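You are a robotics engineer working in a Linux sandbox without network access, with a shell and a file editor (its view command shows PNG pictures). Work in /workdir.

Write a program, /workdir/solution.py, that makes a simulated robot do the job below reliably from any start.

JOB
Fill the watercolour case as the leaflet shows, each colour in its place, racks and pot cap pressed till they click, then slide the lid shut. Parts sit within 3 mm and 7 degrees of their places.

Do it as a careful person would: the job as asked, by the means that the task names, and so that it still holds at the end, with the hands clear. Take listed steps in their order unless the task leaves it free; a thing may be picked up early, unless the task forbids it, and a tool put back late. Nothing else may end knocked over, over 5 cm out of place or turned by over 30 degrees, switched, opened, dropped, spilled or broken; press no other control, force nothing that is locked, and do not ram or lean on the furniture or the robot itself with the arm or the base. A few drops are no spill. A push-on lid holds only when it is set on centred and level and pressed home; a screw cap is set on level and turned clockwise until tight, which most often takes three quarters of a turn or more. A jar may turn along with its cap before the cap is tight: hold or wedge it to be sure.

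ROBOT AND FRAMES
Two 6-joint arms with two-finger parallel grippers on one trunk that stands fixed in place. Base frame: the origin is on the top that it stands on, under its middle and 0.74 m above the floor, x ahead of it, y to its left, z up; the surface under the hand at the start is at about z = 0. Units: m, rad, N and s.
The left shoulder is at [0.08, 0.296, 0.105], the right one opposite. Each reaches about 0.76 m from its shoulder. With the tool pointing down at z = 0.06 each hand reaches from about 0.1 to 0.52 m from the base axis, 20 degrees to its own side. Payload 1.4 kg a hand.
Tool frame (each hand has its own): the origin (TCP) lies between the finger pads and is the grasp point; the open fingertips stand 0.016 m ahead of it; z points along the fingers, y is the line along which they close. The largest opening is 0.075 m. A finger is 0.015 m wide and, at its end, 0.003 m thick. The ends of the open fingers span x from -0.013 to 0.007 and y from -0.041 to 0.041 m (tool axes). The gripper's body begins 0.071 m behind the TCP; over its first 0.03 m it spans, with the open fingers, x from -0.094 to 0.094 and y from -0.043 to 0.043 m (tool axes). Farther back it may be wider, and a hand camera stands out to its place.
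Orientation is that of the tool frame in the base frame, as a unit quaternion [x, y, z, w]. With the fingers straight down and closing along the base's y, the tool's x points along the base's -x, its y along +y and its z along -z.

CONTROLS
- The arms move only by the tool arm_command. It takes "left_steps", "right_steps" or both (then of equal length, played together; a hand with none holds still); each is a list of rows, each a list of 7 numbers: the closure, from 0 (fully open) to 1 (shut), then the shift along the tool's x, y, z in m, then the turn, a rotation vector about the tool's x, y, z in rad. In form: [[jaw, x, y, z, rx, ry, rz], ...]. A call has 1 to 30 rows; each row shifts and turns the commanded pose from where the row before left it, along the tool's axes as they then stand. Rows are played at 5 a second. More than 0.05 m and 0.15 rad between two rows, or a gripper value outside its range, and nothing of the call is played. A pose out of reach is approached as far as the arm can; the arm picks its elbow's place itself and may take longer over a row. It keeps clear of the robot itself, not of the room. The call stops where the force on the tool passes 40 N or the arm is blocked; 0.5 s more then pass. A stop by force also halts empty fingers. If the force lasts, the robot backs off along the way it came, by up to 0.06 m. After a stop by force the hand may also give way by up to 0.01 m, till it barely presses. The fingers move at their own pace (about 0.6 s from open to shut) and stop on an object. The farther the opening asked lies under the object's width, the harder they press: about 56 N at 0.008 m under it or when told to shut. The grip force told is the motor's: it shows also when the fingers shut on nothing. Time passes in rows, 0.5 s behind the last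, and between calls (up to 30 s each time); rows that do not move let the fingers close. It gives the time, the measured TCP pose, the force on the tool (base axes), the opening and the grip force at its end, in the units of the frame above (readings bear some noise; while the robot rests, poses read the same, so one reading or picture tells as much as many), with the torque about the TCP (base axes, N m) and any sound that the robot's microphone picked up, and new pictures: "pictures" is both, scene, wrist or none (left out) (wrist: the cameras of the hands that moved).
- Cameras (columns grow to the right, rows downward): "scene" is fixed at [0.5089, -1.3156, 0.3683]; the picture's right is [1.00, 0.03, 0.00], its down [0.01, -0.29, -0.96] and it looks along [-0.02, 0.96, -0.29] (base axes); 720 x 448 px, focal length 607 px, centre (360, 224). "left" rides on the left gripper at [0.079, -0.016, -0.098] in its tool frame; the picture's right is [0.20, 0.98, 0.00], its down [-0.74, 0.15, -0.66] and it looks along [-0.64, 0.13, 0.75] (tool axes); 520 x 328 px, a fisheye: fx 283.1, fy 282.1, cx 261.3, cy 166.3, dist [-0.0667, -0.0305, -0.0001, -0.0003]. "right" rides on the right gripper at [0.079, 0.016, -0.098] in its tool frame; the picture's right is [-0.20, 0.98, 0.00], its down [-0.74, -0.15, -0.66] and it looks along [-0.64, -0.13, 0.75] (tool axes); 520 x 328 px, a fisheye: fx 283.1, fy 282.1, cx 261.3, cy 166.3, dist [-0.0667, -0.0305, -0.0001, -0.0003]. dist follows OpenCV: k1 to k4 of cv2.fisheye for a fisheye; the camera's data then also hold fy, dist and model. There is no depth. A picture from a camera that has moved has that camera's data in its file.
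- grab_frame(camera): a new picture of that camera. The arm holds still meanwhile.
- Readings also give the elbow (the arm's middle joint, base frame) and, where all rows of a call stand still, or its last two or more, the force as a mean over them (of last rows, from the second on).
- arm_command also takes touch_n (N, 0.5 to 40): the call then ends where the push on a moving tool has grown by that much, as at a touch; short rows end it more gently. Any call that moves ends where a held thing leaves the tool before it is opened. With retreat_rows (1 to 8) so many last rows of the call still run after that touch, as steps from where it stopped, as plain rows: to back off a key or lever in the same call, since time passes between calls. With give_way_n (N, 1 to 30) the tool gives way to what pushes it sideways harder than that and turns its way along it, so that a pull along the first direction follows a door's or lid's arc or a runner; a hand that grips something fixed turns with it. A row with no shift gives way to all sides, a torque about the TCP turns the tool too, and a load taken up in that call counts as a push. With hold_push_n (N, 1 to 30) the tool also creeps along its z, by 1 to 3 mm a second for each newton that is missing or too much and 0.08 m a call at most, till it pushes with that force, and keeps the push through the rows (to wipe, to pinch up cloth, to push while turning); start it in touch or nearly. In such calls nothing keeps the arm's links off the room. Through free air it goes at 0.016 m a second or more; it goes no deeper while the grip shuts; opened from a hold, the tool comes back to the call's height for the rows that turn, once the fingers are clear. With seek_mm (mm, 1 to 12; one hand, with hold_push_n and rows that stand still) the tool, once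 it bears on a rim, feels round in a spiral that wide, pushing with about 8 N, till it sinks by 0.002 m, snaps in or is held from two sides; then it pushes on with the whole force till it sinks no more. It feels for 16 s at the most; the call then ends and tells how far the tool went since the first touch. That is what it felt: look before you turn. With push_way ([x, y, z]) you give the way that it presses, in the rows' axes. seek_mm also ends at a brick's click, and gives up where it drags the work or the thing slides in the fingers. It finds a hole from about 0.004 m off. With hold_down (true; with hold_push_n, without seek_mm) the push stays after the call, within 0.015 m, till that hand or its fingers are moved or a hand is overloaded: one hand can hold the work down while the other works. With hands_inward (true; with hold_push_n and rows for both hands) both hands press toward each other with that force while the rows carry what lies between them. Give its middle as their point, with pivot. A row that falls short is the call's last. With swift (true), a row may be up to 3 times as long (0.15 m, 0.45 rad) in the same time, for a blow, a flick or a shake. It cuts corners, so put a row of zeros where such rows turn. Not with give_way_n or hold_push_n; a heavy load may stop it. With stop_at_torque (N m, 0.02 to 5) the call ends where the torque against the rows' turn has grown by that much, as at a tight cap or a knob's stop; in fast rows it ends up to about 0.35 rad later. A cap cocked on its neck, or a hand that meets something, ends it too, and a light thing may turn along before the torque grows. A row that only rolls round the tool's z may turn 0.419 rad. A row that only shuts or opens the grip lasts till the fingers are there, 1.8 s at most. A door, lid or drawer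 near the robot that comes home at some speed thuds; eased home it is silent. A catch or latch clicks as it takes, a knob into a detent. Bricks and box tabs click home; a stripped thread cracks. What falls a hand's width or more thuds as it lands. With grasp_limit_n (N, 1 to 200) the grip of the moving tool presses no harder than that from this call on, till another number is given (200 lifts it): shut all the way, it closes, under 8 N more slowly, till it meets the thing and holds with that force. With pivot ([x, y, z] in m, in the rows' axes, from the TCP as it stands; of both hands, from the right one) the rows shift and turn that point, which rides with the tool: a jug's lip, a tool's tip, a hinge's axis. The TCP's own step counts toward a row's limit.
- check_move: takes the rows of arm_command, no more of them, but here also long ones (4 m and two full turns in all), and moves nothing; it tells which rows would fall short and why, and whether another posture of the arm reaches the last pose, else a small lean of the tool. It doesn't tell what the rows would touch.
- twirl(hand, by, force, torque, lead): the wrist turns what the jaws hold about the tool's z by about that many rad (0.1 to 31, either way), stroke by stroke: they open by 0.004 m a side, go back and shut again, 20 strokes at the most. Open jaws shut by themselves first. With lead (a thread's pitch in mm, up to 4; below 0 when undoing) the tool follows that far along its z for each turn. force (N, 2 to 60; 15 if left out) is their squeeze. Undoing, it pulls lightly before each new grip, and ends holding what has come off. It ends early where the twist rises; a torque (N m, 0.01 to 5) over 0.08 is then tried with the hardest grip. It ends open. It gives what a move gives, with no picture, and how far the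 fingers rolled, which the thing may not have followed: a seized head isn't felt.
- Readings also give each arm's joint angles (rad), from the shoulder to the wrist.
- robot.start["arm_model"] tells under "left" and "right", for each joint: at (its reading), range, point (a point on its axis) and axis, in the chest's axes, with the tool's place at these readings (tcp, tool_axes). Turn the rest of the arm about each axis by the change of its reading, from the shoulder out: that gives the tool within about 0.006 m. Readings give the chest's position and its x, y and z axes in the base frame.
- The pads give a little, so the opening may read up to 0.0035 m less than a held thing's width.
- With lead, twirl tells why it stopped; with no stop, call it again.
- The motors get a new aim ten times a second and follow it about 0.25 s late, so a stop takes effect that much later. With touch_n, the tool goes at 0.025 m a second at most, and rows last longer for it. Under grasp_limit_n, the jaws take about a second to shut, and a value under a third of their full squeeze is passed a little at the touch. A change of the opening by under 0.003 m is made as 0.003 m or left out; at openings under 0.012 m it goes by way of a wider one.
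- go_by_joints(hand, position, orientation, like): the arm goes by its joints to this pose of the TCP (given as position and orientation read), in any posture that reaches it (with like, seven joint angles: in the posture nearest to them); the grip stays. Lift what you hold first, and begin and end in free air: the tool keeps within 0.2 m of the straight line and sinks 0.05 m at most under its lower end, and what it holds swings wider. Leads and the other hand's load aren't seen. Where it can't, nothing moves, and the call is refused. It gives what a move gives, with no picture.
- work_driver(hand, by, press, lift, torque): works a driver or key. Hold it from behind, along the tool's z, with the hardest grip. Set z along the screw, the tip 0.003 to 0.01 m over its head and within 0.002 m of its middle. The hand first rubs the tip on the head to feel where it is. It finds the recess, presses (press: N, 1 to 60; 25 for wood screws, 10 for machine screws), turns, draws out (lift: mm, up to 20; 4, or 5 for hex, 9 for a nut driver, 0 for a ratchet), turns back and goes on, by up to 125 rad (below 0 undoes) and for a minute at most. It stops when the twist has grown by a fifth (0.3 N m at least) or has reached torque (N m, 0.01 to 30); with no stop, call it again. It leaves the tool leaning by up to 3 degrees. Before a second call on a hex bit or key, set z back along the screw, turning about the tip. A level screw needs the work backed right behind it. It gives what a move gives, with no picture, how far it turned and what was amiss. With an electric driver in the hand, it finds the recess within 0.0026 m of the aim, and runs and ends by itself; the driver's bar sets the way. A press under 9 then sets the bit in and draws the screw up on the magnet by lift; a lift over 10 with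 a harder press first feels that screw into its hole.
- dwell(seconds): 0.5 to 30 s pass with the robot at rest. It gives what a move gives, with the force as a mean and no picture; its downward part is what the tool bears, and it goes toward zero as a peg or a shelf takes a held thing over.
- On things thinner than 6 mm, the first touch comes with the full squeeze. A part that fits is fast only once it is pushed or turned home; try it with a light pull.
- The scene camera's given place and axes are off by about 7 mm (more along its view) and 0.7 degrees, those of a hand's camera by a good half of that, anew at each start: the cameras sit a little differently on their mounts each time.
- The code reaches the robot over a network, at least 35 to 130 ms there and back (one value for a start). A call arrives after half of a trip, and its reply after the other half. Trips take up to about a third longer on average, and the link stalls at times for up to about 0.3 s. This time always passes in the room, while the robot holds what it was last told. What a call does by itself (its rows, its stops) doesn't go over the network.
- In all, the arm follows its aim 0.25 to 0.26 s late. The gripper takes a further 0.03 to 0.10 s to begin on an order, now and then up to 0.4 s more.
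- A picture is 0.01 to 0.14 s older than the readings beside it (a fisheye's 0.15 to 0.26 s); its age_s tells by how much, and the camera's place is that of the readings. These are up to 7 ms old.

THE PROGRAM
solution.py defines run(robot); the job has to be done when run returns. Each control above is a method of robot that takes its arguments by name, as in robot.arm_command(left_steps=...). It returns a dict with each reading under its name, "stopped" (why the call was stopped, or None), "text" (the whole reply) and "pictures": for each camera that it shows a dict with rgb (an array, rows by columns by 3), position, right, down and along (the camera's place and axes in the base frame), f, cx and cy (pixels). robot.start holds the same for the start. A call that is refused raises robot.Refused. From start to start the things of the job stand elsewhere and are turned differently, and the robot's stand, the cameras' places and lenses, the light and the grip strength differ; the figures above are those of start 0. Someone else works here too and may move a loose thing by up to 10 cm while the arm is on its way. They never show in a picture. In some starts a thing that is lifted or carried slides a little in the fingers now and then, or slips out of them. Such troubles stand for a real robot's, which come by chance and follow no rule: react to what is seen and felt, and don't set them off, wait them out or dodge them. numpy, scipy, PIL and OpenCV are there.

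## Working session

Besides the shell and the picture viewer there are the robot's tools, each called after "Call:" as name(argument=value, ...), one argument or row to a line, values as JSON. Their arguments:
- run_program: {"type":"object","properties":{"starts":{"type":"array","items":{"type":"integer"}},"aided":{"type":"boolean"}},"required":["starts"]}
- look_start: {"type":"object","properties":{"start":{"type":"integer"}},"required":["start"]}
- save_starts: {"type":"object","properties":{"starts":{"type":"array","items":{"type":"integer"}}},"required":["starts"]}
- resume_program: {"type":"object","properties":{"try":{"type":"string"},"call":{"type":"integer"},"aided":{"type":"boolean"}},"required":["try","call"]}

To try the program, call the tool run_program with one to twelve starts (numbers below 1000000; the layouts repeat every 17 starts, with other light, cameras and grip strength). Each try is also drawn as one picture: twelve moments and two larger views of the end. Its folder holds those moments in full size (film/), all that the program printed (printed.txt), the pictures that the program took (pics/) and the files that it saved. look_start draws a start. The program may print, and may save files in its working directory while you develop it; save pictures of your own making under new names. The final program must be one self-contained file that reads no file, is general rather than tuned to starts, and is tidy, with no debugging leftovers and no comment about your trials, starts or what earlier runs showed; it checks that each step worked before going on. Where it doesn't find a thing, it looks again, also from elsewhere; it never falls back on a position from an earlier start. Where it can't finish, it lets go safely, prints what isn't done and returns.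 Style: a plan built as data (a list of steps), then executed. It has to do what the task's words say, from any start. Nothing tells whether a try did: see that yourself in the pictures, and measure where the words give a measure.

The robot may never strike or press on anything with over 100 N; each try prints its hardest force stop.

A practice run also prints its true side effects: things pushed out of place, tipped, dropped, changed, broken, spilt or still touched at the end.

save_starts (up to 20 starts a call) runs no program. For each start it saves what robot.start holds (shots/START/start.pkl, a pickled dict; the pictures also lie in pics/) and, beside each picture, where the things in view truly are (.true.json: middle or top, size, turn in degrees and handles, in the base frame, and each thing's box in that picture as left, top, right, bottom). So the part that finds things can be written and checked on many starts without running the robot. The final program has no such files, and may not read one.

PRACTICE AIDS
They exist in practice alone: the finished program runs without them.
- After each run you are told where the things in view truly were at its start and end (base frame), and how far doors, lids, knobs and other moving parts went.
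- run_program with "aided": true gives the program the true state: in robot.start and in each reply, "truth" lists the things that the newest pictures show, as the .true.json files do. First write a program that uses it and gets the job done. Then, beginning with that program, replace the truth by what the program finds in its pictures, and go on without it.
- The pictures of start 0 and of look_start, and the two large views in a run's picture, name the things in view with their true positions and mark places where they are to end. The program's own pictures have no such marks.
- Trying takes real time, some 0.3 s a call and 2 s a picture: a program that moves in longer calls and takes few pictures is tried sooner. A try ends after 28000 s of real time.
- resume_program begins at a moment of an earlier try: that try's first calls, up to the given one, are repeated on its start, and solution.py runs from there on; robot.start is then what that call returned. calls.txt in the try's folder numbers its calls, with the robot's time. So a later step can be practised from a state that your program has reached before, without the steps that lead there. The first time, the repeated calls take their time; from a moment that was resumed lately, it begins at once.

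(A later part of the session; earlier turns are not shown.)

View /workdir/pics/a.png

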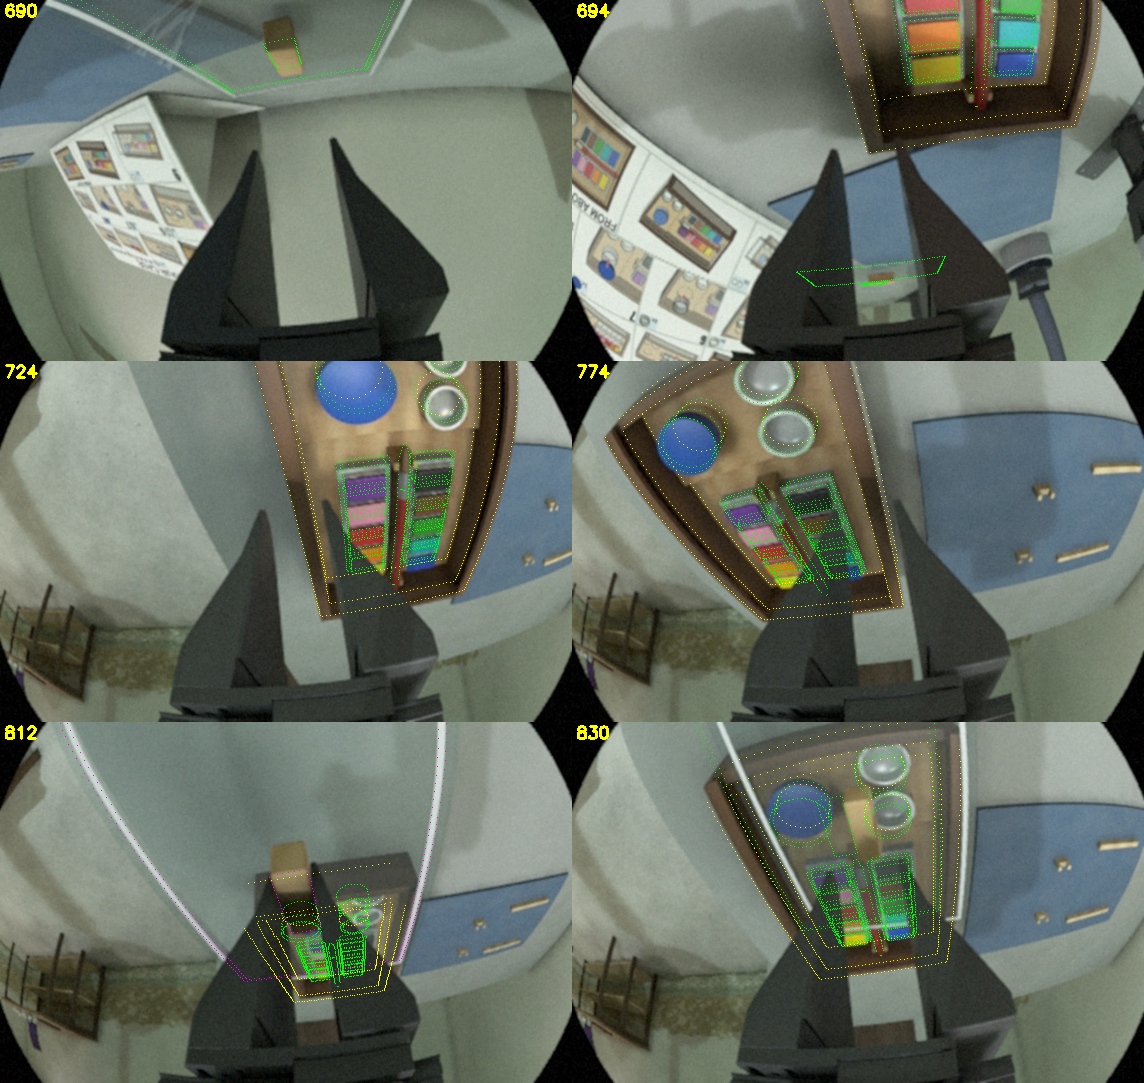

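```bash
cd /workdir && grep -h -B4 "TROUBLE" runs/053_start[0179]/notes.txt runs/053_start3/notes.txt runs/053_start4/notes.txt | grep -v "EXC\|^--" | grep -B2 "not where it was\|not to be seen" | cut -c1-130 | head -60; for s in 0 1 3 4 7 9; do echo $s $(grep -h "TROUBLE.*not where" runs/053_start$s/notes.txt | cut -d' ' -f1); done
```

```text
515 drawn [ 84.8 -34.6  -0. ] [-5.2 3.8 4.4 | 1.2 1.1 0.3] [-4.8  2.2  5.4]
518 spot pan brown ['0.36'] [0.4 5.4 -4.1 | 0.1 -0.1 -1.8] tilt 0
518 TROUBLE brown pan the pan is not where it was t4 541s
--
702 feel: seen 1.9 felt [6.8 6.8] [-0.4  0.7 11.4]
703 spot pan purple ['0.38'] [-1.7 1.7 -0.1 | -0.0 0.1 -0.6] tilt 0
703 TROUBLE purple pan the pan is not where it was t5 819s
--
754 feel: seen 2.0 felt [6.7 6.7] [-0.3 -1.2  9.8]
755 spot pan purple ['0.34'] [0.4 0.6 -0.2 | 0.1 0.2 -2.9] tilt 1
755 TROUBLE purple pan the pan is not where it was t7 886s
--
908 held 0.00 n 0 [0.0 0.0 -0.0 | -0.0 0.0 -0.0] gap 28.9
908 case 0.38 n 210 [-4.7 0.9 1.8 | 1.0 2.0 -1.6]
908 TROUBLE blue pan the case is not where it was t9 1064s
--
1198 held 0.44 n 22 [1.7 -0.5 1.3 | 0.3 -0.0 -0.5] gap 29.2
1198 case 0.38 n 325 [-2.4 -2.6 -0.3 | 1.0 -0.3 -0.3]
1198 TROUBLE blue pan the case is not where it was t13 1406s
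--
533 spot brush None ['0.68', '0.58', '0.55'] [-2.6 4.6 0.4 | 2.6 -4.6 0.4] tilt 30
535 spot brush None ['0.28'] [-2.0 5.9 -2.1 | 2.9 -3.2 -1.2] tilt 30
535 TROUBLE brush the brush is not where it was t1 669s
--
549 == brush left True cost 0.7 r 0.25 tilt 15>15 w 9 c 0.5
553 spot brush None ['0.38', '0.20'] [5.9 4.6 1.8 | 0.0 -0.0 -0.3] tilt 1
553 TROUBLE brush the brush is not where it was t2 723s
--
572 spot brush None ['0.67', '0.62'] [-4.5 -10.0 1.5 | -0.0 0.0 -0.5] tilt 0
574 spot brush None ['0.19'] [0.9 -2.9 -0.4 | -0.0 0.0 2.5] tilt 0
574 TROUBLE brush the brush is not where it was t3 774s
--
618 feel: seen 2.8 felt [1.2 1.2] [0.7 0.4 6.2]
619 spot brush None ['0.33'] [0.3 3.4 -0.5 | -1.9 2.2 2.4] tilt 10
619 TROUBLE brush the brush is not where it was t5 888s
--
772 feel: seen 1.5 felt [7.4 7.4] [ 4.7 -4.7  2.4]
773 spot well None ['0.28'] [-4.9 2.4 -0.4 | -0.1 0.3 -0.4] tilt 1
773 TROUBLE outer well the well is not where it was t5 850s
--
793 feel: seen -1.8 felt [3.8 9.8] [ 3.1 -4.8  2.4]
794 spot well None ['0.37'] [3.6 0.1 0.3 | 0.2 -0.4 0.6] tilt 1
794 TROUBLE outer well the well is not where it was t6 874s
--
964 spot brush None ['0.43', '0.40'] [0.4 2.5 -1.7 | -0.3 0.0 -1.7] tilt 3
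966 spot brush None ['0.34'] [0.1 -0.6 1.0 | 0.7 -0.2 0.1] tilt 2
966 TROUBLE brush the brush is not where it was t7 1070s
--
983 spot brush None ['0.42'] [0.9 1.5 -1.2 | -0.2 0.0 -0.9] tilt 3
985 spot brush None ['0.29'] [1.2 2.4 -1.1 | -0.3 0.1 -1.2] tilt 4
985 TROUBLE brush the brush is not where it was t8 1093s
--
999 == brush right True cost 4.5 r 0.34 tilt 3>30 w 9 c 0.5
1002 spot brush None ['0.39', '0.36', '0.36'] [-1.2 -9.1 -0.8 | 0.0 -0.0 3.4] tilt 3
1002 TROUBLE brush the brush is not where it was t9 1116s
--
1019 spot brush None ['0.55', '0.36', '0.57'] [2.1 -2.8 0.8 | 0.2 -0.0 4.4] tilt 3
1021 spot brush None ['0.32'] [1.4 -6.3 -0.2 | 0.2 -0.0 1.9] tilt 3
1021 TROUBLE brush the brush is not where it was t10 1140s
--
0
1 518
3 773 794 966 985 1002 1021 1064 1081
4 144 510 847
7 703 755 908 1198
9 535 553 574 619
```

```bash
cd /workdir && cat > t82.py <<'E'
# t82.py run:call ... : crops round the fingertips with overlays
from dl import *
ims=[];C={}
for a in sys.argv[1:]:
    run,c=a.split(':');c=int(c)
    if run not in C: C[run]=views_of(run)[0]
    v=C[run][c];s=1.2;im=canvas(v,s,.7)
    for k,T,col in v.e['parts']:
        if k!=v.e['held'] or norm(T[:3,3]-(v.tool@v.e['hold'])[:3,3])>.2: overlay(im,v,KN[k].wire,T,s)
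    if v.e['held']: overlay(im,v,KN[v.e['held']].wire,v.tool@v.e['hold'],s,(255,0,255))
    overlay(im,v,case_wire,v.e['case'],s,(0,255,255))
    im=crop(im,v,apply(v.tool,(0,0,.016)),125,s).copy();cv2.putText(im,a,(4,16),0,.5,(0,255,255),2);ims.append(im)
sheet(ims,4)
E
python3 t82.py 053_start3:773 053_start3:794 053_start7:703 053_start7:755 053_start4:144 053_start4:510 053_start7:908 053_start7:1198; for c in 144 510 847; do ./nt.sh 053_start4 $((c-4)) $c | cut -c1-130; done
```

```text
140 case 0.72 n 629 [-0.9 -0.4 1.1 | 0.1 0.7 0.2]
140 case 0.74 n 749 [0.2 0.7 1.6 | -0.1 0.0 0.3]
140 SITS yellow 0.83 [0.8 0.3 1.2 | 1.4 5.6 -0.2] apart 0.45 T(0.4 -0.1 0.0 y0 t0)
140 STEP orange pan s4 181s
140 == orange pan right False cost 0.1 r 0.47 tilt 12>30 w 20 c 0.0
144 spot pan orange ['0.13', '0.08', '0.13'] [10.2 6.8 0.7 | 2.6 -0.5 -7.9] tilt 19
144 TROUBLE orange pan the pan is not where it was t0 187s
508 spot well None ['0.80'] [0.6 -0.6 1.3 | -0.1 -0.2 0.2] tilt 1
509 feel: seen 1.5 felt [7.9 7.9] [ 6.6 -2.6  2.6]
510 spot well None ['0.25'] [-5.5 5.0 -0.5 | 0.1 -0.3 0.4] tilt 2
510 TROUBLE outer well the well is not where it was t3 558s
843 slid [-4.7 11.5 2.7 | 1.6 0.4 0.5] [-6.3  8.8  1.9]
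847 case 0.51 n 213 [-1.8 2.8 3.8 | -0.3 -0.2 -0.1]
847 spot lid None ['0.38'] [-3.8 -9.5 -1.3 | -0.0 -2.0 -0.1] tilt 2
847 TROUBLE shut the lid the lid is not where it was t7 1011s
```

View /workdir/pics/a.png

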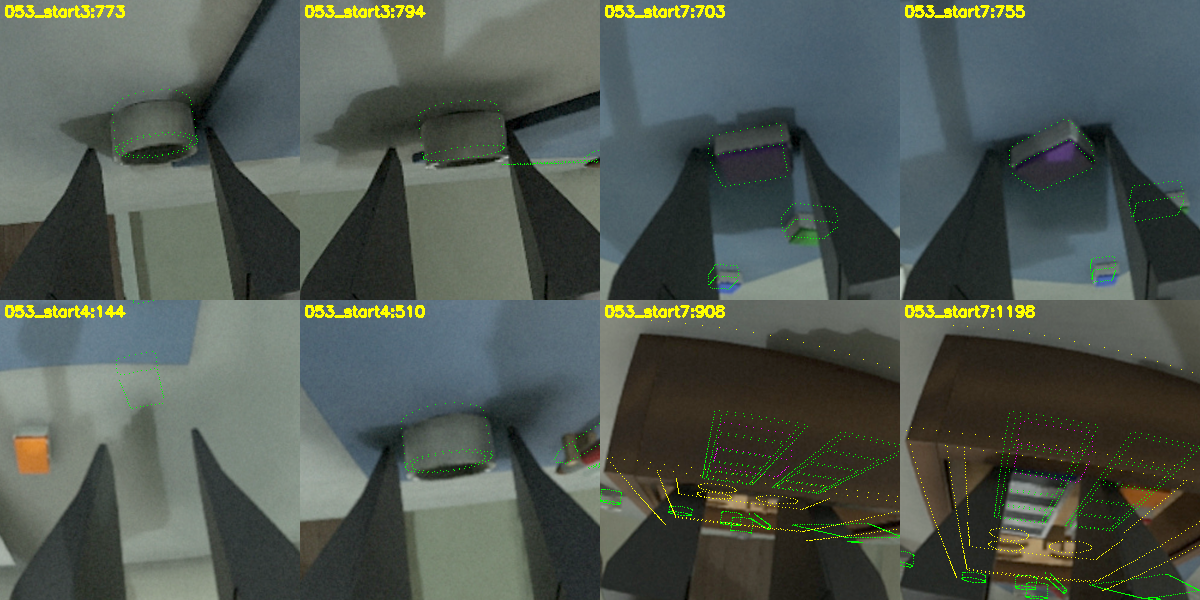

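```bash
cd /workdir && grep -h ">>" runs/0[45]*/notes.txt | sed 's/^[0-9]* *>> //' | sed 's/[-0-9.]\+/N/g' | cut -c1-140 | sort | uniq -c | sort -rn | head -20; grep -c "TROUBLE" runs/053*/notes.txt; grep -h TROUBLE runs/05[23]*/notes.txt | sed 's/^[0-9]* TROUBLE //; s/ t[0-9]* [0-9]*s$//' | sed 's/^[a-z]* pan/pan/; s/the [a-z]* pan/the pan/' | sort | uniq -c | sort -rn | cut -c1-150
```

```text
     33 the left forearm leant on something, up to N N
     18 heard: snap
      2 the right forearm leant on something, up to N N
      1 left hand out of reach, approached as far as the arm can: row N (row N: the arm would meet the other arm; short by N m and N rad) | the left
      1 heard: pop
runs/053_start0/notes.txt:10
runs/053_start1/notes.txt:14
runs/053_start3/notes.txt:14
runs/053_start4/notes.txt:8
runs/053_start7/notes.txt:16
runs/053_start9/notes.txt:7
     19 pan the pan would not go in
     10 brush the brush is not where it was
      9 pan the hand did not get to the pan
      7 outer well the outer well is out of reach
      6 pan the pan was not gripped
      4 pan the pan is not where it was
      3 outer well the well is not where it was
      2 pan the case is not where it was
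      2 brush the hand did not get to the brush
      2 brush the brush was not gripped
      1 shut the lid the lid is not where it was
      1 pan the right arm can't reach
      1 lid the right arm can't reach
      1 lid the case would not go where it is wanted
      1 lid the case is out of reach
```

```bash
cd /workdir && sed -n 60,200p src/g_room.py
```

```text
        return MM * BOARD_HEIGHT * ramp(np.min(beside, 0), soft, -soft)

    def furniture(self):
        """The boards and the case as boxes: a pose, and a low and a high corner in mm."""
        if self.case is None:
            return [(self.bench, (-600, -750, 0), (0, 750, CASE_HEIGHT))]
        return ([(board.T, *board.kind.boxes[0]) for board in self.boards]
                + [(self.boards[1].T, *box) for box in SLATS + BRUSH_RESTS]
                + [(self.case.T, *box) for box in CASE_WALLS + FORKS])

    def boxes(self, skip=()):
        prongs = [(board.T, *box) for board in self.boards[1:] for box in PRONGS]
        return self.furniture() + prongs + [(part.T, *box) for part in self.parts if part not in skip for box in part.kind.boxes]

    def support(self, points, grow):
        """The height of what lies under points, loose parts aside, with each thing grown a little."""
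        heights = np.zeros(len(points))
        for T, low, high in self.furniture() + [(part.T, *part.kind.boxes[0]) for part in self.parts if part.seat is not None]:
            over = box_distance(apply(inv(T), points)[:, :2], MM * np.array(low[:2]), MM * np.array(high[:2])) < grow
            heights[over] = np.maximum(heights[over], T[2, 3] + MM * high[2])
        return heights

    def settled(self, kind, T, grow=0.0):
        """The pose in which a part comes to rest if let down from the level pose T."""
        points = apply(T, kind.surface)
        points = points[points[:, 2] < points[:, 2].min() + 0.0008]
        support = self.support(points, grow)
        middle, slope = apply(T, kind.middle), np.zeros(2)
        for step in (0.07, 0.012, 0.002):
            slopes = slope + step * np.c_[(*combinations(around(6, 1), around(6, 1)),)]
            lifts = (support - points[:, 2] - slopes @ (points - middle)[:, :2].T).max(1)
            best = (lifts + 0.0005 * norm(slopes)).argmin()
            slope = slopes[best]
        return pose(middle + lifts[best] * UP) @ rot((slope[1], -slope[0], 0)) @ pose(-middle) @ T

    def low_gap(self, balls, boxes):
        """The gap between balls and the table with these boxes on it, as far as it is small."""
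        gaps = balls[..., 2] - balls[..., 3]
        low = gaps < MM * CASE_HEIGHT + 2 * HEADROOM
        near, least = balls[low], gaps[low]
        for T, *corners in boxes if len(near) else ():
            corners = MM * np.array(corners)
            centre, size = apply(T, corners.mean(0)), norm(corners[1] - corners[0]) / 2 + 2 * HEADROOM
            close = norm(near[:, :2] - centre[:2]) - near[:, 3] < size
            gap = box_distance(apply(inv(T), near[close, :3]), *corners) - near[close, 3]
            least[close] = np.minimum(least[close], gap)
        gaps[low] = least
        return gaps.min(-1)

    def plan_gap(self, poses, outline, boxes):
        """Seen from above, how far an outline at each pose stays from boxes, the robot, the leaflet and the table's edge."""
        depth, width = np.array(self.leaflet_doubt) / MM
        boxes = boxes + [(pose(arm.root), *upright(*FOOT / MM)) for arm in self.arms] + [(np.eye(4), *upright(70, 70, 0))]
        boxes.append((self.leaflet, (-depth, -LEAFLET_WIDTH - width, 0), (300, LEAFLET_WIDTH + width, 0)))
        gaps, size = np.full(len(poses), 2 * HEADROOM), norm(outline).max() + 2 * HEADROOM
        for T, low, high, sign in [(*box, 1) for box in boxes] + [(self.bench, (-570, -700), (WALL / MM, 700), -1)]:
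            def gap(points):
                return sign * box_distance(points[..., :2], MM * np.array(low[:2]), MM * np.array(high[:2]))
            near = (gaps > -0.03) & (gap(apply(inv(T), poses[:, :3, 3])) < size)
            gaps[near] = np.minimum(gaps[near], gap(apply(inv(T) @ poses[near], outline)).min(-1))
        return gaps

    def high_gap(self, balls):
        """The gap between balls and the leaflet, the wall and the camera mast."""
        x, y, z = np.moveaxis(apply(inv(self.leaflet), balls[..., :3]), -1, 0)
        (back, top), (depth, width) = MM * np.array(LEAFLET_TOP), self.leaflet_doubt
        leaflet = np.max([(z * back - x * top) / np.hypot(back, top) - depth, np.abs(y) - MM * LEAFLET_WIDTH - width, z - top - depth], 0)
        wall = self.wall - apply(inv(self.bench), balls[..., :3])[..., 0]
        return np.minimum((np.minimum(leaflet, wall) - balls[..., 3]).min(-1), ball_gap(balls, MAST_BALLS))

    def clearance(self, arm, q, gap, load=None, boxes=None, planning=False):
        """How clear of everything an arm is at each of the angles q, with load as balls in the tool frame."""
        upper, fore, tool = arm_balls(arm.root, q)
        balls = hand_balls(arm.side, gap) if load is None else np.vstack([load, hand_balls(arm.side, gap)])
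        hand = placed(tool, balls)
        whole = np.concatenate([hand[..., ::2, :], hand[..., -1:, :], fore, upper[..., 3:, :]], -2)
        other = self.other(arm)
        other = other.outline(self.parked(other) if planning else other.q)
        return np.min([self.low_gap(np.concatenate([hand, fore[..., -2:, :]], -2), self.boxes([arm.held]) if boxes is None else boxes),
                       self.high_gap(whole), ball_gap(whole, other) - 0.025,
                       2 * arm.self_gap(q, gap), 0.7 * arm.slack(q)], 0)

    def route(self, arm, goal):
        """Angles that lead to goal with headroom, which is less only near the ends; short steps where it is small."""
        start, random = arm.q, self.random
        gap = max(arm.gap, arm.opening)
        boxes = self.boxes([arm.held]) + [(self.bench, (-600, -750, 0), (0, 750, CASE_HEIGHT - 15))]    # the case may be anywhere

        def paced(vias):
            path = [start, *vias, goal]
            legs = [np.linspace(a, b, 3 + int(40 * np.abs(a - b) @ (0.7, 0.6, 0.5, 0.3, 0.3, 0.15))) for a, b in zip(path, path[1:])]
            q = np.vstack(legs)
            if arm.slack(q).min() < min(0.01, arm.slack(start)):
                return None
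            gaps = self.clearance(arm, q, gap, arm.load, boxes)
            needed = [gaps[end] - 0.002 + 0.03 * np.abs(q - q[end]).max(1) for end in (0, -1)]
            if np.any(gaps < np.minimum(np.min(needed, 0), HEADROOM)):
                return None
            poses = forward(arm.root, q)
            steps = between(poses[:-1], poses[1:])
            lengths = np.max([norm(steps[:, :3]), 0.3 * norm(steps[:, 3:]), 0.3 * np.abs(np.diff(q, axis=0)).max(1)], 0)
            rows = np.r_[0, np.cumsum(lengths / np.clip(0.8 * gaps[1:], 0.01, 0.037))]
            return np.transpose([np.interp(np.linspace(0, rows[-1], int(rows[-1]) + 2)[1:], rows, angles) for angles in q.T])

        def folded(q, like):
            return np.r_[q[0], like[1:5], q[5]]

        tries = [[]]
        for height in (0.02, 0.045, 0.08, 0.13):
            a, b = lifted(arm, start, height), lifted(arm, goal, height)
            tries += [[a], [b], [a, b]]
        for like in (posture(0.3, 0.17, 8), posture(0.17, 0.16, 5), FOLDED):
            for ends in ((start, goal), (lifted(arm, start, 0.06), lifted(arm, goal, 0.06))):
                a, b = (folded(q, like) for q in ends)
                tries += [[ends[0], *vias, ends[1]] for vias in ([a], [b], [a, b])]
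        for count in [1] * 30 + [2] * 90:
            yaws = random.uniform(min(start[0], goal[0]) - 0.6, max(start[0], goal[0]) + 0.6, count)
            tries.append([np.r_[yaw, random.choice([FOLDED, posture(random.uniform(0.16, 0.4), 0.17, 8)])[1:5],
                                random.choice([start[5], goal[5], random.uniform(-2, 2)])] for yaw in yaws])
        for vias in tries:
            if (path := paced(vias)) is not None:
                return path
        raise Trouble(f"the {arm.name} arm has no free way")

    def travel(self, arm, goal, **options):
        arm.sync()
        arm.follow(self.route(arm, goal), **options)

    def parked(self, arm):
        """The angles that turn an arm away from the other one, folded over its base if there is little room."""
        yaws = np.outer(arm.side * np.array([1.5, 1.8, 2.1, 2.4, 1.1, 0.7, 0.3, 0, -0.4, -0.8]), np.eye(6)[0])
        goals = np.vstack([UPRIGHT + yaws[:5], FOLDED + yaws])
        return goals[np.argmax([min(self.high_gap(arm.outline(q)), 4 * HEADROOM) for q in goals])]
```

```bash
cd /workdir && grep -n "def behind" -A14 src/*.py | cut -d- -f3- ; grep -n "^GROOVE\|^CASE_WALLS\|^CASE_FLOOR\|FLOOR\b.*=" -A3 src/b_vision.py | head -30; grep -c leant runs/05*/notes.txt
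```

```text
src/b_vision.py:138:def behind(points, eye, boxes):
    """Which points are hidden from the eye by any of the boxes (low, high; mm)."""
    way = eye - points
    way[np.abs(way) < 1e-9] = 1e-9
    hidden = np.zeros(len(points), bool)
    for low, high in boxes:
        a, b = (MM * (np.array(low) + 0.2) - points) / way, (MM * (np.array(high) - 0.2) - points) / way
        hidden |= np.minimum(np.maximum(a, b).min(1), 1) > np.maximum(np.minimum(a, b).max(1), 0)
    return hidden


def box_corners(low, high):
    return np.array([[x, y, z] for x in (low[0], high[0]) for y in (low[1], high[1]) for z in (low[2], high[2])])



src/g_room.py:50:    def behind_walls(self, points, eye):
        return behind(apply(inv(self.case.T), points), apply(inv(self.case.T), eye), CASE_WALLS[:4])

    def in_case(self, part):
        return box_distance(apply(inv(self.case.T), part.middle)[:2], -CASE_KIND.half[:2], CASE_KIND.half[:2]) < 0

    def ground(self, points, soft=0.001, grow=0.0):
        """The height of the table or board under points."""
        half = MM * np.array(BOARD_SIZE) + grow
        beside = [box_distance(apply(inv(board.T), points)[..., :2], -half, half) for board in self.boards]
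        return MM * BOARD_HEIGHT * ramp(np.min(beside, 0), soft, -soft)

    def furniture(self):
        """The boards and the case as boxes: a pose, and a low and a high corner in mm."""
        if self.case is None:
155:INNER_LENGTH, INNER_WIDTH, SILL, FLOOR, DECK, DECK_EDGE = 120, 65, 41.6, 13, 18.4, 44
156:GROOVE = (42.7, 47.2)
157-POT_SEAT, WELL_SEATS = (83, 27.8), ((64, -30.1), (102, -30.1))
158-RACK_SEATS = ((-41.7, 26), (-41.7, -26))
159:CASE_WALLS = [((-CASE_LENGTH, INNER_WIDTH, 0), (CASE_LENGTH, CASE_WIDTH, CASE_HEIGHT)),
160-              ((-CASE_LENGTH, -CASE_WIDTH, 0), (CASE_LENGTH, -INNER_WIDTH, CASE_HEIGHT)),
161-              ((-CASE_LENGTH, -CASE_WIDTH, 0), (-INNER_LENGTH, CASE_WIDTH, CASE_HEIGHT)),
162-              ((INNER_LENGTH, -CASE_WIDTH, 0), (CASE_LENGTH, CASE_WIDTH, SILL)),
--
250:RACK, CELL, CELL_PITCH, CELL_FLOOR = (61.5, 18.5, 10), (10.6, 15.6), 24, 2
251-
252-
253-def rack_top():
runs/050_start9/notes.txt:0
runs/051_start0/notes.txt:0
runs/051_start4/notes.txt:0
runs/051_start7/notes.txt:0
runs/051_start9/notes.txt:0
runs/052_start4/notes.txt:0
runs/052_start7/notes.txt:36
runs/052_start9/notes.txt:0
runs/053_start0/notes.txt:0
runs/053_start1/notes.txt:0
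runs/053_start3/notes.txt:0
runs/053_start4/notes.txt:0
runs/053_start7/notes.txt:0
runs/053_start9/notes.txt:0
```

```bash
cd /workdir && python3 - <<'E'
from ed import *
sub('d_arm','''        for q, force in zip(path, np.linspace(forces[0], forces[-1], len(path) + 1)[1:]):''','''        shares = np.linspace(0, len(forces) - 1, len(path) + 1)[1:]
        for q, force in zip(path, np.transpose([np.interp(shares, range(len(forces)), f) for f in np.transpose(forces)])):''')
sub('d_arm','''aiming ahead by the friction, the play and a force to bear on with."""''','''aiming ahead by the friction, the play and the forces to bear on with."""''')
sub('k_handler','''        if found.score < 0.4:
            room.phantoms''','''        if found.score < (0.4 if reach > 0.005 else 0.22):
            room.phantoms''')
sub('k_handler','''    def seize(self, part, move):
        """Shut the fingers on a thing where it lies; gives its pose in the tool frame."""
        arm, grasp, kind = move.arm, move.grasp, part.kind
        equal = inv(part.T) @ move.start
        part.T, arm.opening = move.start, grasp.opening
        if part.seat is not None:
            part.seat = part.seat @ equal
        self.spot(part, self.go(arm, hover(part.T @ grasp.T)), height=0.004)
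        felt''','''    def approach(self, part, move):
        """Bring the open hand over a thing and look at it; False if it turns out to lie otherwise than was thought."""
        equal = inv(part.T) @ move.start
        part.T, move.arm.opening = move.start, move.grasp.opening
        if part.seat is not None:
            part.seat = part.seat @ equal
        self.spot(part, self.go(move.arm, hover(part.T @ move.grasp.T)), height=0.004)
        return norm(between(move.start, part.T)[3:]) < 0.22

    def seize(self, part, move):
        """Shut the fingers on a thing that they have approached; gives its pose in the tool frame."""
        arm, grasp, kind = move.arm, move.grasp, part.kind
        felt''')
cut('k_handler','    def slide(self','    def drag(self','''    def slide(self, part, path, pull):
        """Take hold of the case or its lid and slide it as far along a path as an arm can, against a friction of pull N."""
        move, path = farthest_move(self.room, self.hands, part, path)
        note("== slide", part.kind.name, move.arm.name, len(path))
        self.approach(part, move)
        arm, hold = move.arm, self.seize(part, move)
        tools = (path @ inv(path[0]) @ arm.tool @ hold if part.kind is LID_KIND else path) @ inv(hold)
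        arm.glide(*tools[1:], forces=pull * unit(np.diff(apply(tools, PAD), axis=0) * (1, 1, 0)))
        note("slid", between(tools[-1], arm.tool), arm.force)
        arm.push(NO_FORCE, still=1)
        arm.grip(move.grasp.opening)
        return arm.tool @ hold

''')
sub('k_handler','room.put_case(self.slide(room.case, path))','room.put_case(self.slide(room.case, path, 7))')
sub('k_handler','suits=lambda place: True','suits=lambda place, spare: True')
sub('j_slides','''    if not np.isfinite(cost):
        raise Trouble(f"the {part''','''    if not np.isfinite(cost) or len(poses) < 2:
        raise Trouble(f"the {part''') if False else None
sub('j_grasps','''    if not np.isfinite(cost):
        raise Trouble(f"the {part''','''    if not np.isfinite(cost) or len(poses) < 2:
        raise Trouble(f"the {part''')
sub('j_slides','''def lid_fits(room, arm, case):
    """Whether an arm can take the lid half way into the case at a pose with one grasp, and home with another."""''','''def lid_fits(room, arm, case, spare):
    """Whether an arm can take the lid half way into the case at a pose with one grasp, and home with another."""''')
sub('j_slides','[0] < 0.012:\n        return False','[0] < 0.008 + 0.015 * spare:\n        return False')
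sub('j_slides','''< 3.5 and costs[2].min() < 2''','''< 4 - spare and costs[2].min() < 2.4 - 0.6 * spare''')
sub('j_slides','''    goal = next((goal for goal in goals[np.argsort(costs)] if suits(places[goal])), None)''','''    goal = next((goal for spare in (1, 0) for goal in goals[np.argsort(costs)] if suits(places[goal], spare * (goal != first))), None)''')
sub('l_worker','lambda place: lid_fits(self.room, best_arm(place), place))','lambda place, spare: lid_fits(self.room, best_arm(place), place, spare))')
sub('l_worker','''            self.take(part, move)
''','''            if not self.approach(part, move):
                continue
            self.take(part, move)
''')
sub('l_worker','''        off = between(np.eye(4), inv(self.spot_case(view, 0.003) @ step.T) @ view.tool @ arm.hold @ inv(equal))''','''        with suppress(Trouble):
            self.spot_case(view, 0.003)
        off = between(np.eye(4), inv(self.room.case.T @ step.T) @ view.tool @ arm.hold @ inv(equal))''')
sub('j_grasps','''    return costs.min(1), costs.argmin(1)
''','''    if seating:
        eyes = apply(tools, arm.mount[:3, 3]).reshape(-1, 3)
        costs += 0.7 * room.behind_walls(eyes, apply(T, 2 * part.kind.middle)).reshape(costs.shape)
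    return costs.min(1), costs.argmin(1)
''')
cut('l_worker','    def thread_in(self','    def tidy(self','''    def thread_in(self, arm, step, equal, view):
        """Feel one corner of the lid into its groove, swing the other in after it, and slide the lid half way."""
        room, lid = self.room, arm.held

        def tool_at(*station):
            return case @ lid_at(*station) @ inv(hold)

        def lead(*stations, forces=(NO_FORCE,), **options):
            """Lead the lid through stations with forces in the case's axes; gives where its corner is, as lid_at counts."""
            arm.glide(*(tool_at(*station) for station in stations), point=apply(hold, LID_CORNER), forces=forces @ case[:3, :3].T, **options)
            corner = apply(inv(case) @ arm.tool @ hold, LID_CORNER) / MM - GROOVE[0] * UP
            note("lead", np.array(stations[-1][:3]), corner, truth("lid"), arm.force)
            return corner

        for _ in range(4):
            self.spot_held(arm, view)
            case, hold = room.case.T, arm.hold @ inv(equal)
            arm.glide(hover(tool_at(20)), pace=0.025, still=2)
            case = self.spot_case(room.look(arm))
            lead((116, LID[1], 22), pace=0.025, still=0)
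            on_walls = lead((116, LID[1], 2, 0, 0, -2), forces=(NO_FORCE, -UP), pace=0.008, still=2)
            case = case @ shift(z=MM * (on_walls[2] + GROOVE[0] - CASE_HEIGHT))
            lead((116, LID[1], 18), (140, 56, 18, 8, 1))
            beside, bias = np.array([117, 60, 4.5, 8, 0.5]), np.zeros(5)
            for _ in range(4):
                miss = beside[:3] - lead(beside + bias + (4, -6, 6, 0, 0), beside + bias, pace=0.006)
                if np.abs(miss).max() < 1.2:
                    break
                bias[:3] += miss
            lead(bias + (117, 65, 4.5, 8, 0.5), forces=(NO_FORCE, (0, 1.5, 0)), pace=0.003)
            lead(bias + (117, 66, -2, 8, 0.5), forces=((0, 1.5, 0), (0, 1.5, -1.2)), pace=0.001)
            lead(bias + (117, 69, 0, 3, 0.5), forces=((0, 1.5, -1),), pace=0.002)
            lead(bias + (114, 69, 0, 0, 0.3), forces=((0, 1, -0.5),), pace=0.001)
            x, y, z = lead(bias + (104, 69, 0, -1, 0.3), forces=((0, 1, -0.5),), pace=0.001)
            if x < 112 and abs(z) < 3:
                stations = [(ahead, y - 1, z + 0.5) for ahead in range(80, -41, -20)]
                able = arm.slack(inverse(arm.root, np.array([hover(tool_at(*station)) for station in stations]))) > 0.03
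                x, y, z = lead(*stations[:max(1, np.cumprod(able).sum())], pace=0.01)
                rise = lead((x, y, z + 8), pace=0.004, still=2)[2] - lead((x, y, z - 2), pace=0.004, still=2)[2]
                note("RISE %.1f" % rise)
                if rise < 5:
                    lid.seat = lid_at(x) @ equal
                    return self.let_go(arm, arm.grasp.opening)
            lead((140, y - 2, z + 1), pace=0.008)
            view = self.draw_back(arm)
        raise Trouble("the lid would not enter its grooves")

    def shut(self, step):
        """Slide the lid along its grooves till a picture shows it home."""
        room = self.room
        lid = next(part for part in room.parts if part.kind is LID_KIND)
        for _ in range(5):
            room.put_case(room.case.T)
            view = self.look_round(self.busy, lid.middle, []) or room.look(self.busy)
            seen = inv(self.spot_case(view)) @ self.spot(lid, view)
            short = seen[0, 3] - LID_SHUT[0, 3]
            note("LID", between(LID_SHUT, seen), truth("lid"))
            if abs(seen[1, 3]) > 0.005:
                raise Trouble("the lid is not in its grooves")
            lid.seat = shift(short) @ LID_SHUT @ rot_z(np.round(yaw_of(seen) / np.pi) * np.pi)
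            if short < 0.0015:
                return lid
            room.put_case(room.case.T)
            path = shift(-np.linspace(0, short + 0.008, 3 + int(short / 0.012))) @ lid.seat
            end = inv(room.case.T) @ self.slide(lid, room.case.T @ path, 1.5)
            lid.seat[0, 3] = max(end[0, 3], LID_SHUT[0, 3])
            self.busy.glide(hover(self.busy.tool, 0.015), hover(self.busy.tool))
        raise Trouble("the lid would not shut")

''')
E
sed -n '/^def unit/,/^$/p' src/a_geometry.py; ./build.sh dev.py x20.py; cat x20.py; python3 t52.py 4 0 2>&1 | tail -8 | cut -c1-250
```

```text
def unit(v):
    return v / (norm(v)[..., None] + 1e-12)

RESUME = None
def experiment(w):
    global QUIET
    QUIET = True
    left = work(w)
    print("LEFT", [s.name for s in left][:3], "calls", SPY.count, "clock", w.busy.reply.get("clock"), "real %.0f" % (_time.time() - T0))
    ~~~~~~~~~~~~~~~~^^^^^^^^^^^^^^^^^^^^^^^^^^^^^^^^^^^^^^^
  File "/workdir/lib.py", line 1437, in travel
    arm.sync()
    ~~~~~~~~^^
  File "/workdir/lib.py", line 947, in sync
    with suppress(self.robot.Refused):
                  ^^^^^^^^^^^^^^^^^^
AttributeError: 'Stub' object has no attribute 'Refused'
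```

```bash
cd /workdir && cat t52.py | cut -c1-220
```

```text
from t19 import *
import lib
class Sim(Worker):
    def __init__(s,room,arms): s.room,s.hands,s.arms,s.done,s.busy,s.txt=room,arms,room.arms,{},arms[0],''; s.homes=[b.T for b in room.boards]
    def take(s,part,m): s.txt+=" %s%s%d>%d(%.1f)"%("PINCH "*int(m.grasp.width<.004),m.arm.name[0],tilt_of(m.start@m.grasp.T@DOWN)/DEG,tilt_of(m.end@m.grasp.shut@DOWN)/DEG,m.cost)
    def put(s,part,m): part.T=m.end
    def insert(s,part,m,step): part.T=m.end; part.seat=inv(s.room.case.T)@m.end; return True
    def search(s,*a): pass
    def drag(s,d):
        p=d.part;p.drags+=1;T=dragged(p,apply(d.tool,fingertip(d.tool)),d.way)
        s.txt+=' D%s(%d,t%d,g%.1f)'%(p.kind.name[0],norm(d.way)/MM,tilt_of(d.tool@DOWN)/DEG,d.gain)
        if p.kind is BOARD_KIND:
            for q in s.room.parts:
                if q.seat is None and q.kind is LID_KIND: q.T=T@inv(p.T)@q.T
            p.T=T
        else: p.T=s.room.settled(p.kind,levelled(T))
    def slide(s,part,path,force=0):
        m,done=farthest_move(s.room,s.hands,part,path);s.txt+=' S%s(%d/%d)'%(part.kind.name[0],len(done),len(path));return done[-1]
    def spot_case(s,v): pass
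    def draw_back(s,a): pass
for s in map(int,sys.argv[1:]):
    room,arms=getroom(s);w=Sim(room,arms);out='';t0=time.time()
    un=[c for c in ROW if not any(p.colour==c for p in room.parts)]
    for p in room.parts:
        if p.kind is PAN_KIND: p.colour=p.colour or un.pop()
    for step in PLAN[1:-2]:
        if os.environ.get('LID') and step.kind not in (None,LID_KIND): p=w.part_for(step);p.seat=step.T;p.T=room.case.T@p.seat;continue
        w.txt='';t=time.time()
        try: step.action(w,step)
        except Trouble as e:
            w.txt+=' X '+str(e)
            if step.kind is not None and step.kind is not LID_KIND: p=w.part_for(step);p.seat=step.T;p.T=room.case.T@p.seat
        if len(w.txt)>28 or 'S' in w.txt or 'D' in w.txt or 'X' in w.txt or 'P' in w.txt: out+='\n   %s %.0fs:%s'%(step.name,time.time()-t,w.txt)
        if step.name=='lid':
            B=inv(room.bench)@room.case.T;out+=' case '+fmt(B)+' e%.1f'%min(entry_costs(a,room.case.T) for a in arms)
    print(s,'%.0fs'%(time.time()-t0),out,flush=True)
```

```bash
cd /workdir && sed -i 's/    def search(s,\*a): pass/&\n    def approach(s,*a): return True/' t52.py && (LID=1 python3 t52.py 0 1 2 3 4 5 6 7 8 > o1.txt 2>&1 & LID=1 python3 t52.py 9 10 11 12 13 14 15 16 > o2.txt 2>&1; wait; cat o1.txt o2.txt | grep -v "fetch" | cut -c1-150 | paste - - | cut -c1-170)
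```

```text
0 9s 	   lid 8s: Sc(25/25) r7>7(0.2) case (-139.1 9.8 0.0 y112.2 t0.0) e4.5
1 21s 	   put the boards back 1s: Db(96,t14,g5.7)
   lid 10s: Sc(43/57) Sc(15/15) r7>7(0.0) case (-432.7 -291.6 0.0 y89.9 t0.0) e0.0	2 15s 
   lid 15s: Sc(23/23) r29>30(0.5) l0>0(0.0) case (-170.1 21.8 0.0 y113.1 t0.0) e1.4	3 24s 
   put the boards back 1s: Db(96,t35,g6.1)	   lid 15s: Sc(48/48) Dl(96,t40,g2.2) r30>30(0.5) r7>7(0.0) case (-445.8 -254.9 0.0 y85.9 t0.0) e0.0
4 12s 	   lid 11s: Sc(54/63) Sc(12/12) r15>14(0.3) case (-448.2 -239.9 0.0 y86.5 t0.0) e0.0
5 12s 	   lid 11s: Sc(37/56) Sc(20/20) r7>7(0.1) case (-449.6 -264.7 0.0 y89.9 t0.0) e0.0
6 17s 	   put the boards back 1s: Db(96,t30,g6.0)
   lid 9s: Sc(57/57) Dl(96,t14,g1.1) r7>7(0.2) case (-440.4 -244.4 0.0 y88.1 t0.0) e0.1	7 12s 
   lid 12s: Sc(29/29) r14>14(0.1) l7>7(0.1) case (-183.5 23.2 0.0 y110.0 t0.0) e0.2	8 6s 
   lid 6s: Sc(22/22) r7>7(0.1) case (-148.6 -17.0 0.0 y-110.8 t0.0) e0.8	9 9s 
   lid 9s: Sc(36/36) r14>14(0.3) case (-247.1 -2.0 0.0 y-112.7 t0.0) e0.2	10 21s 
   put the boards back 1s: Db(96,t14,g6.0)	   lid 10s: Sc(47/54) Sc(8/8) r14>14(0.1) case (-434.0 -238.8 0.0 y89.0 t0.0) e0.0
11 8s 	   lid 8s: Sc(13/13) r0>0(0.1) case (-246.6 -7.4 0.0 y-106.6 t0.0) e0.2
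12 10s 	   lid 7s: Sc(31/31) r0>0(0.0) case (-444.6 -236.7 0.0 y93.5 t0.0) e0.0
13 7s 	   lid 7s: Sc(21/21) r6>7(0.2) case (-155.6 -34.8 0.0 y-133.6 t0.0) e0.0
14 9s 	   lid 8s: Sc(19/19) r0>0(0.0) case (-265.5 53.1 0.0 y-98.5 t0.0) e6.5
15 22s 	   put the boards back 1s: Db(96,t35,g5.4)
   lid 11s: Sc(48/55) Sc(8/8) r7>7(0.3) case (-417.7 -299.7 0.0 y89.9 t0.0) e0.0	16 11s 
   lid 9s: Sc(41/44) Sc(4/4) r7>7(0.2) case (-444.5 -260.4 0.0 y88.2 t0.0) e0.0	
```

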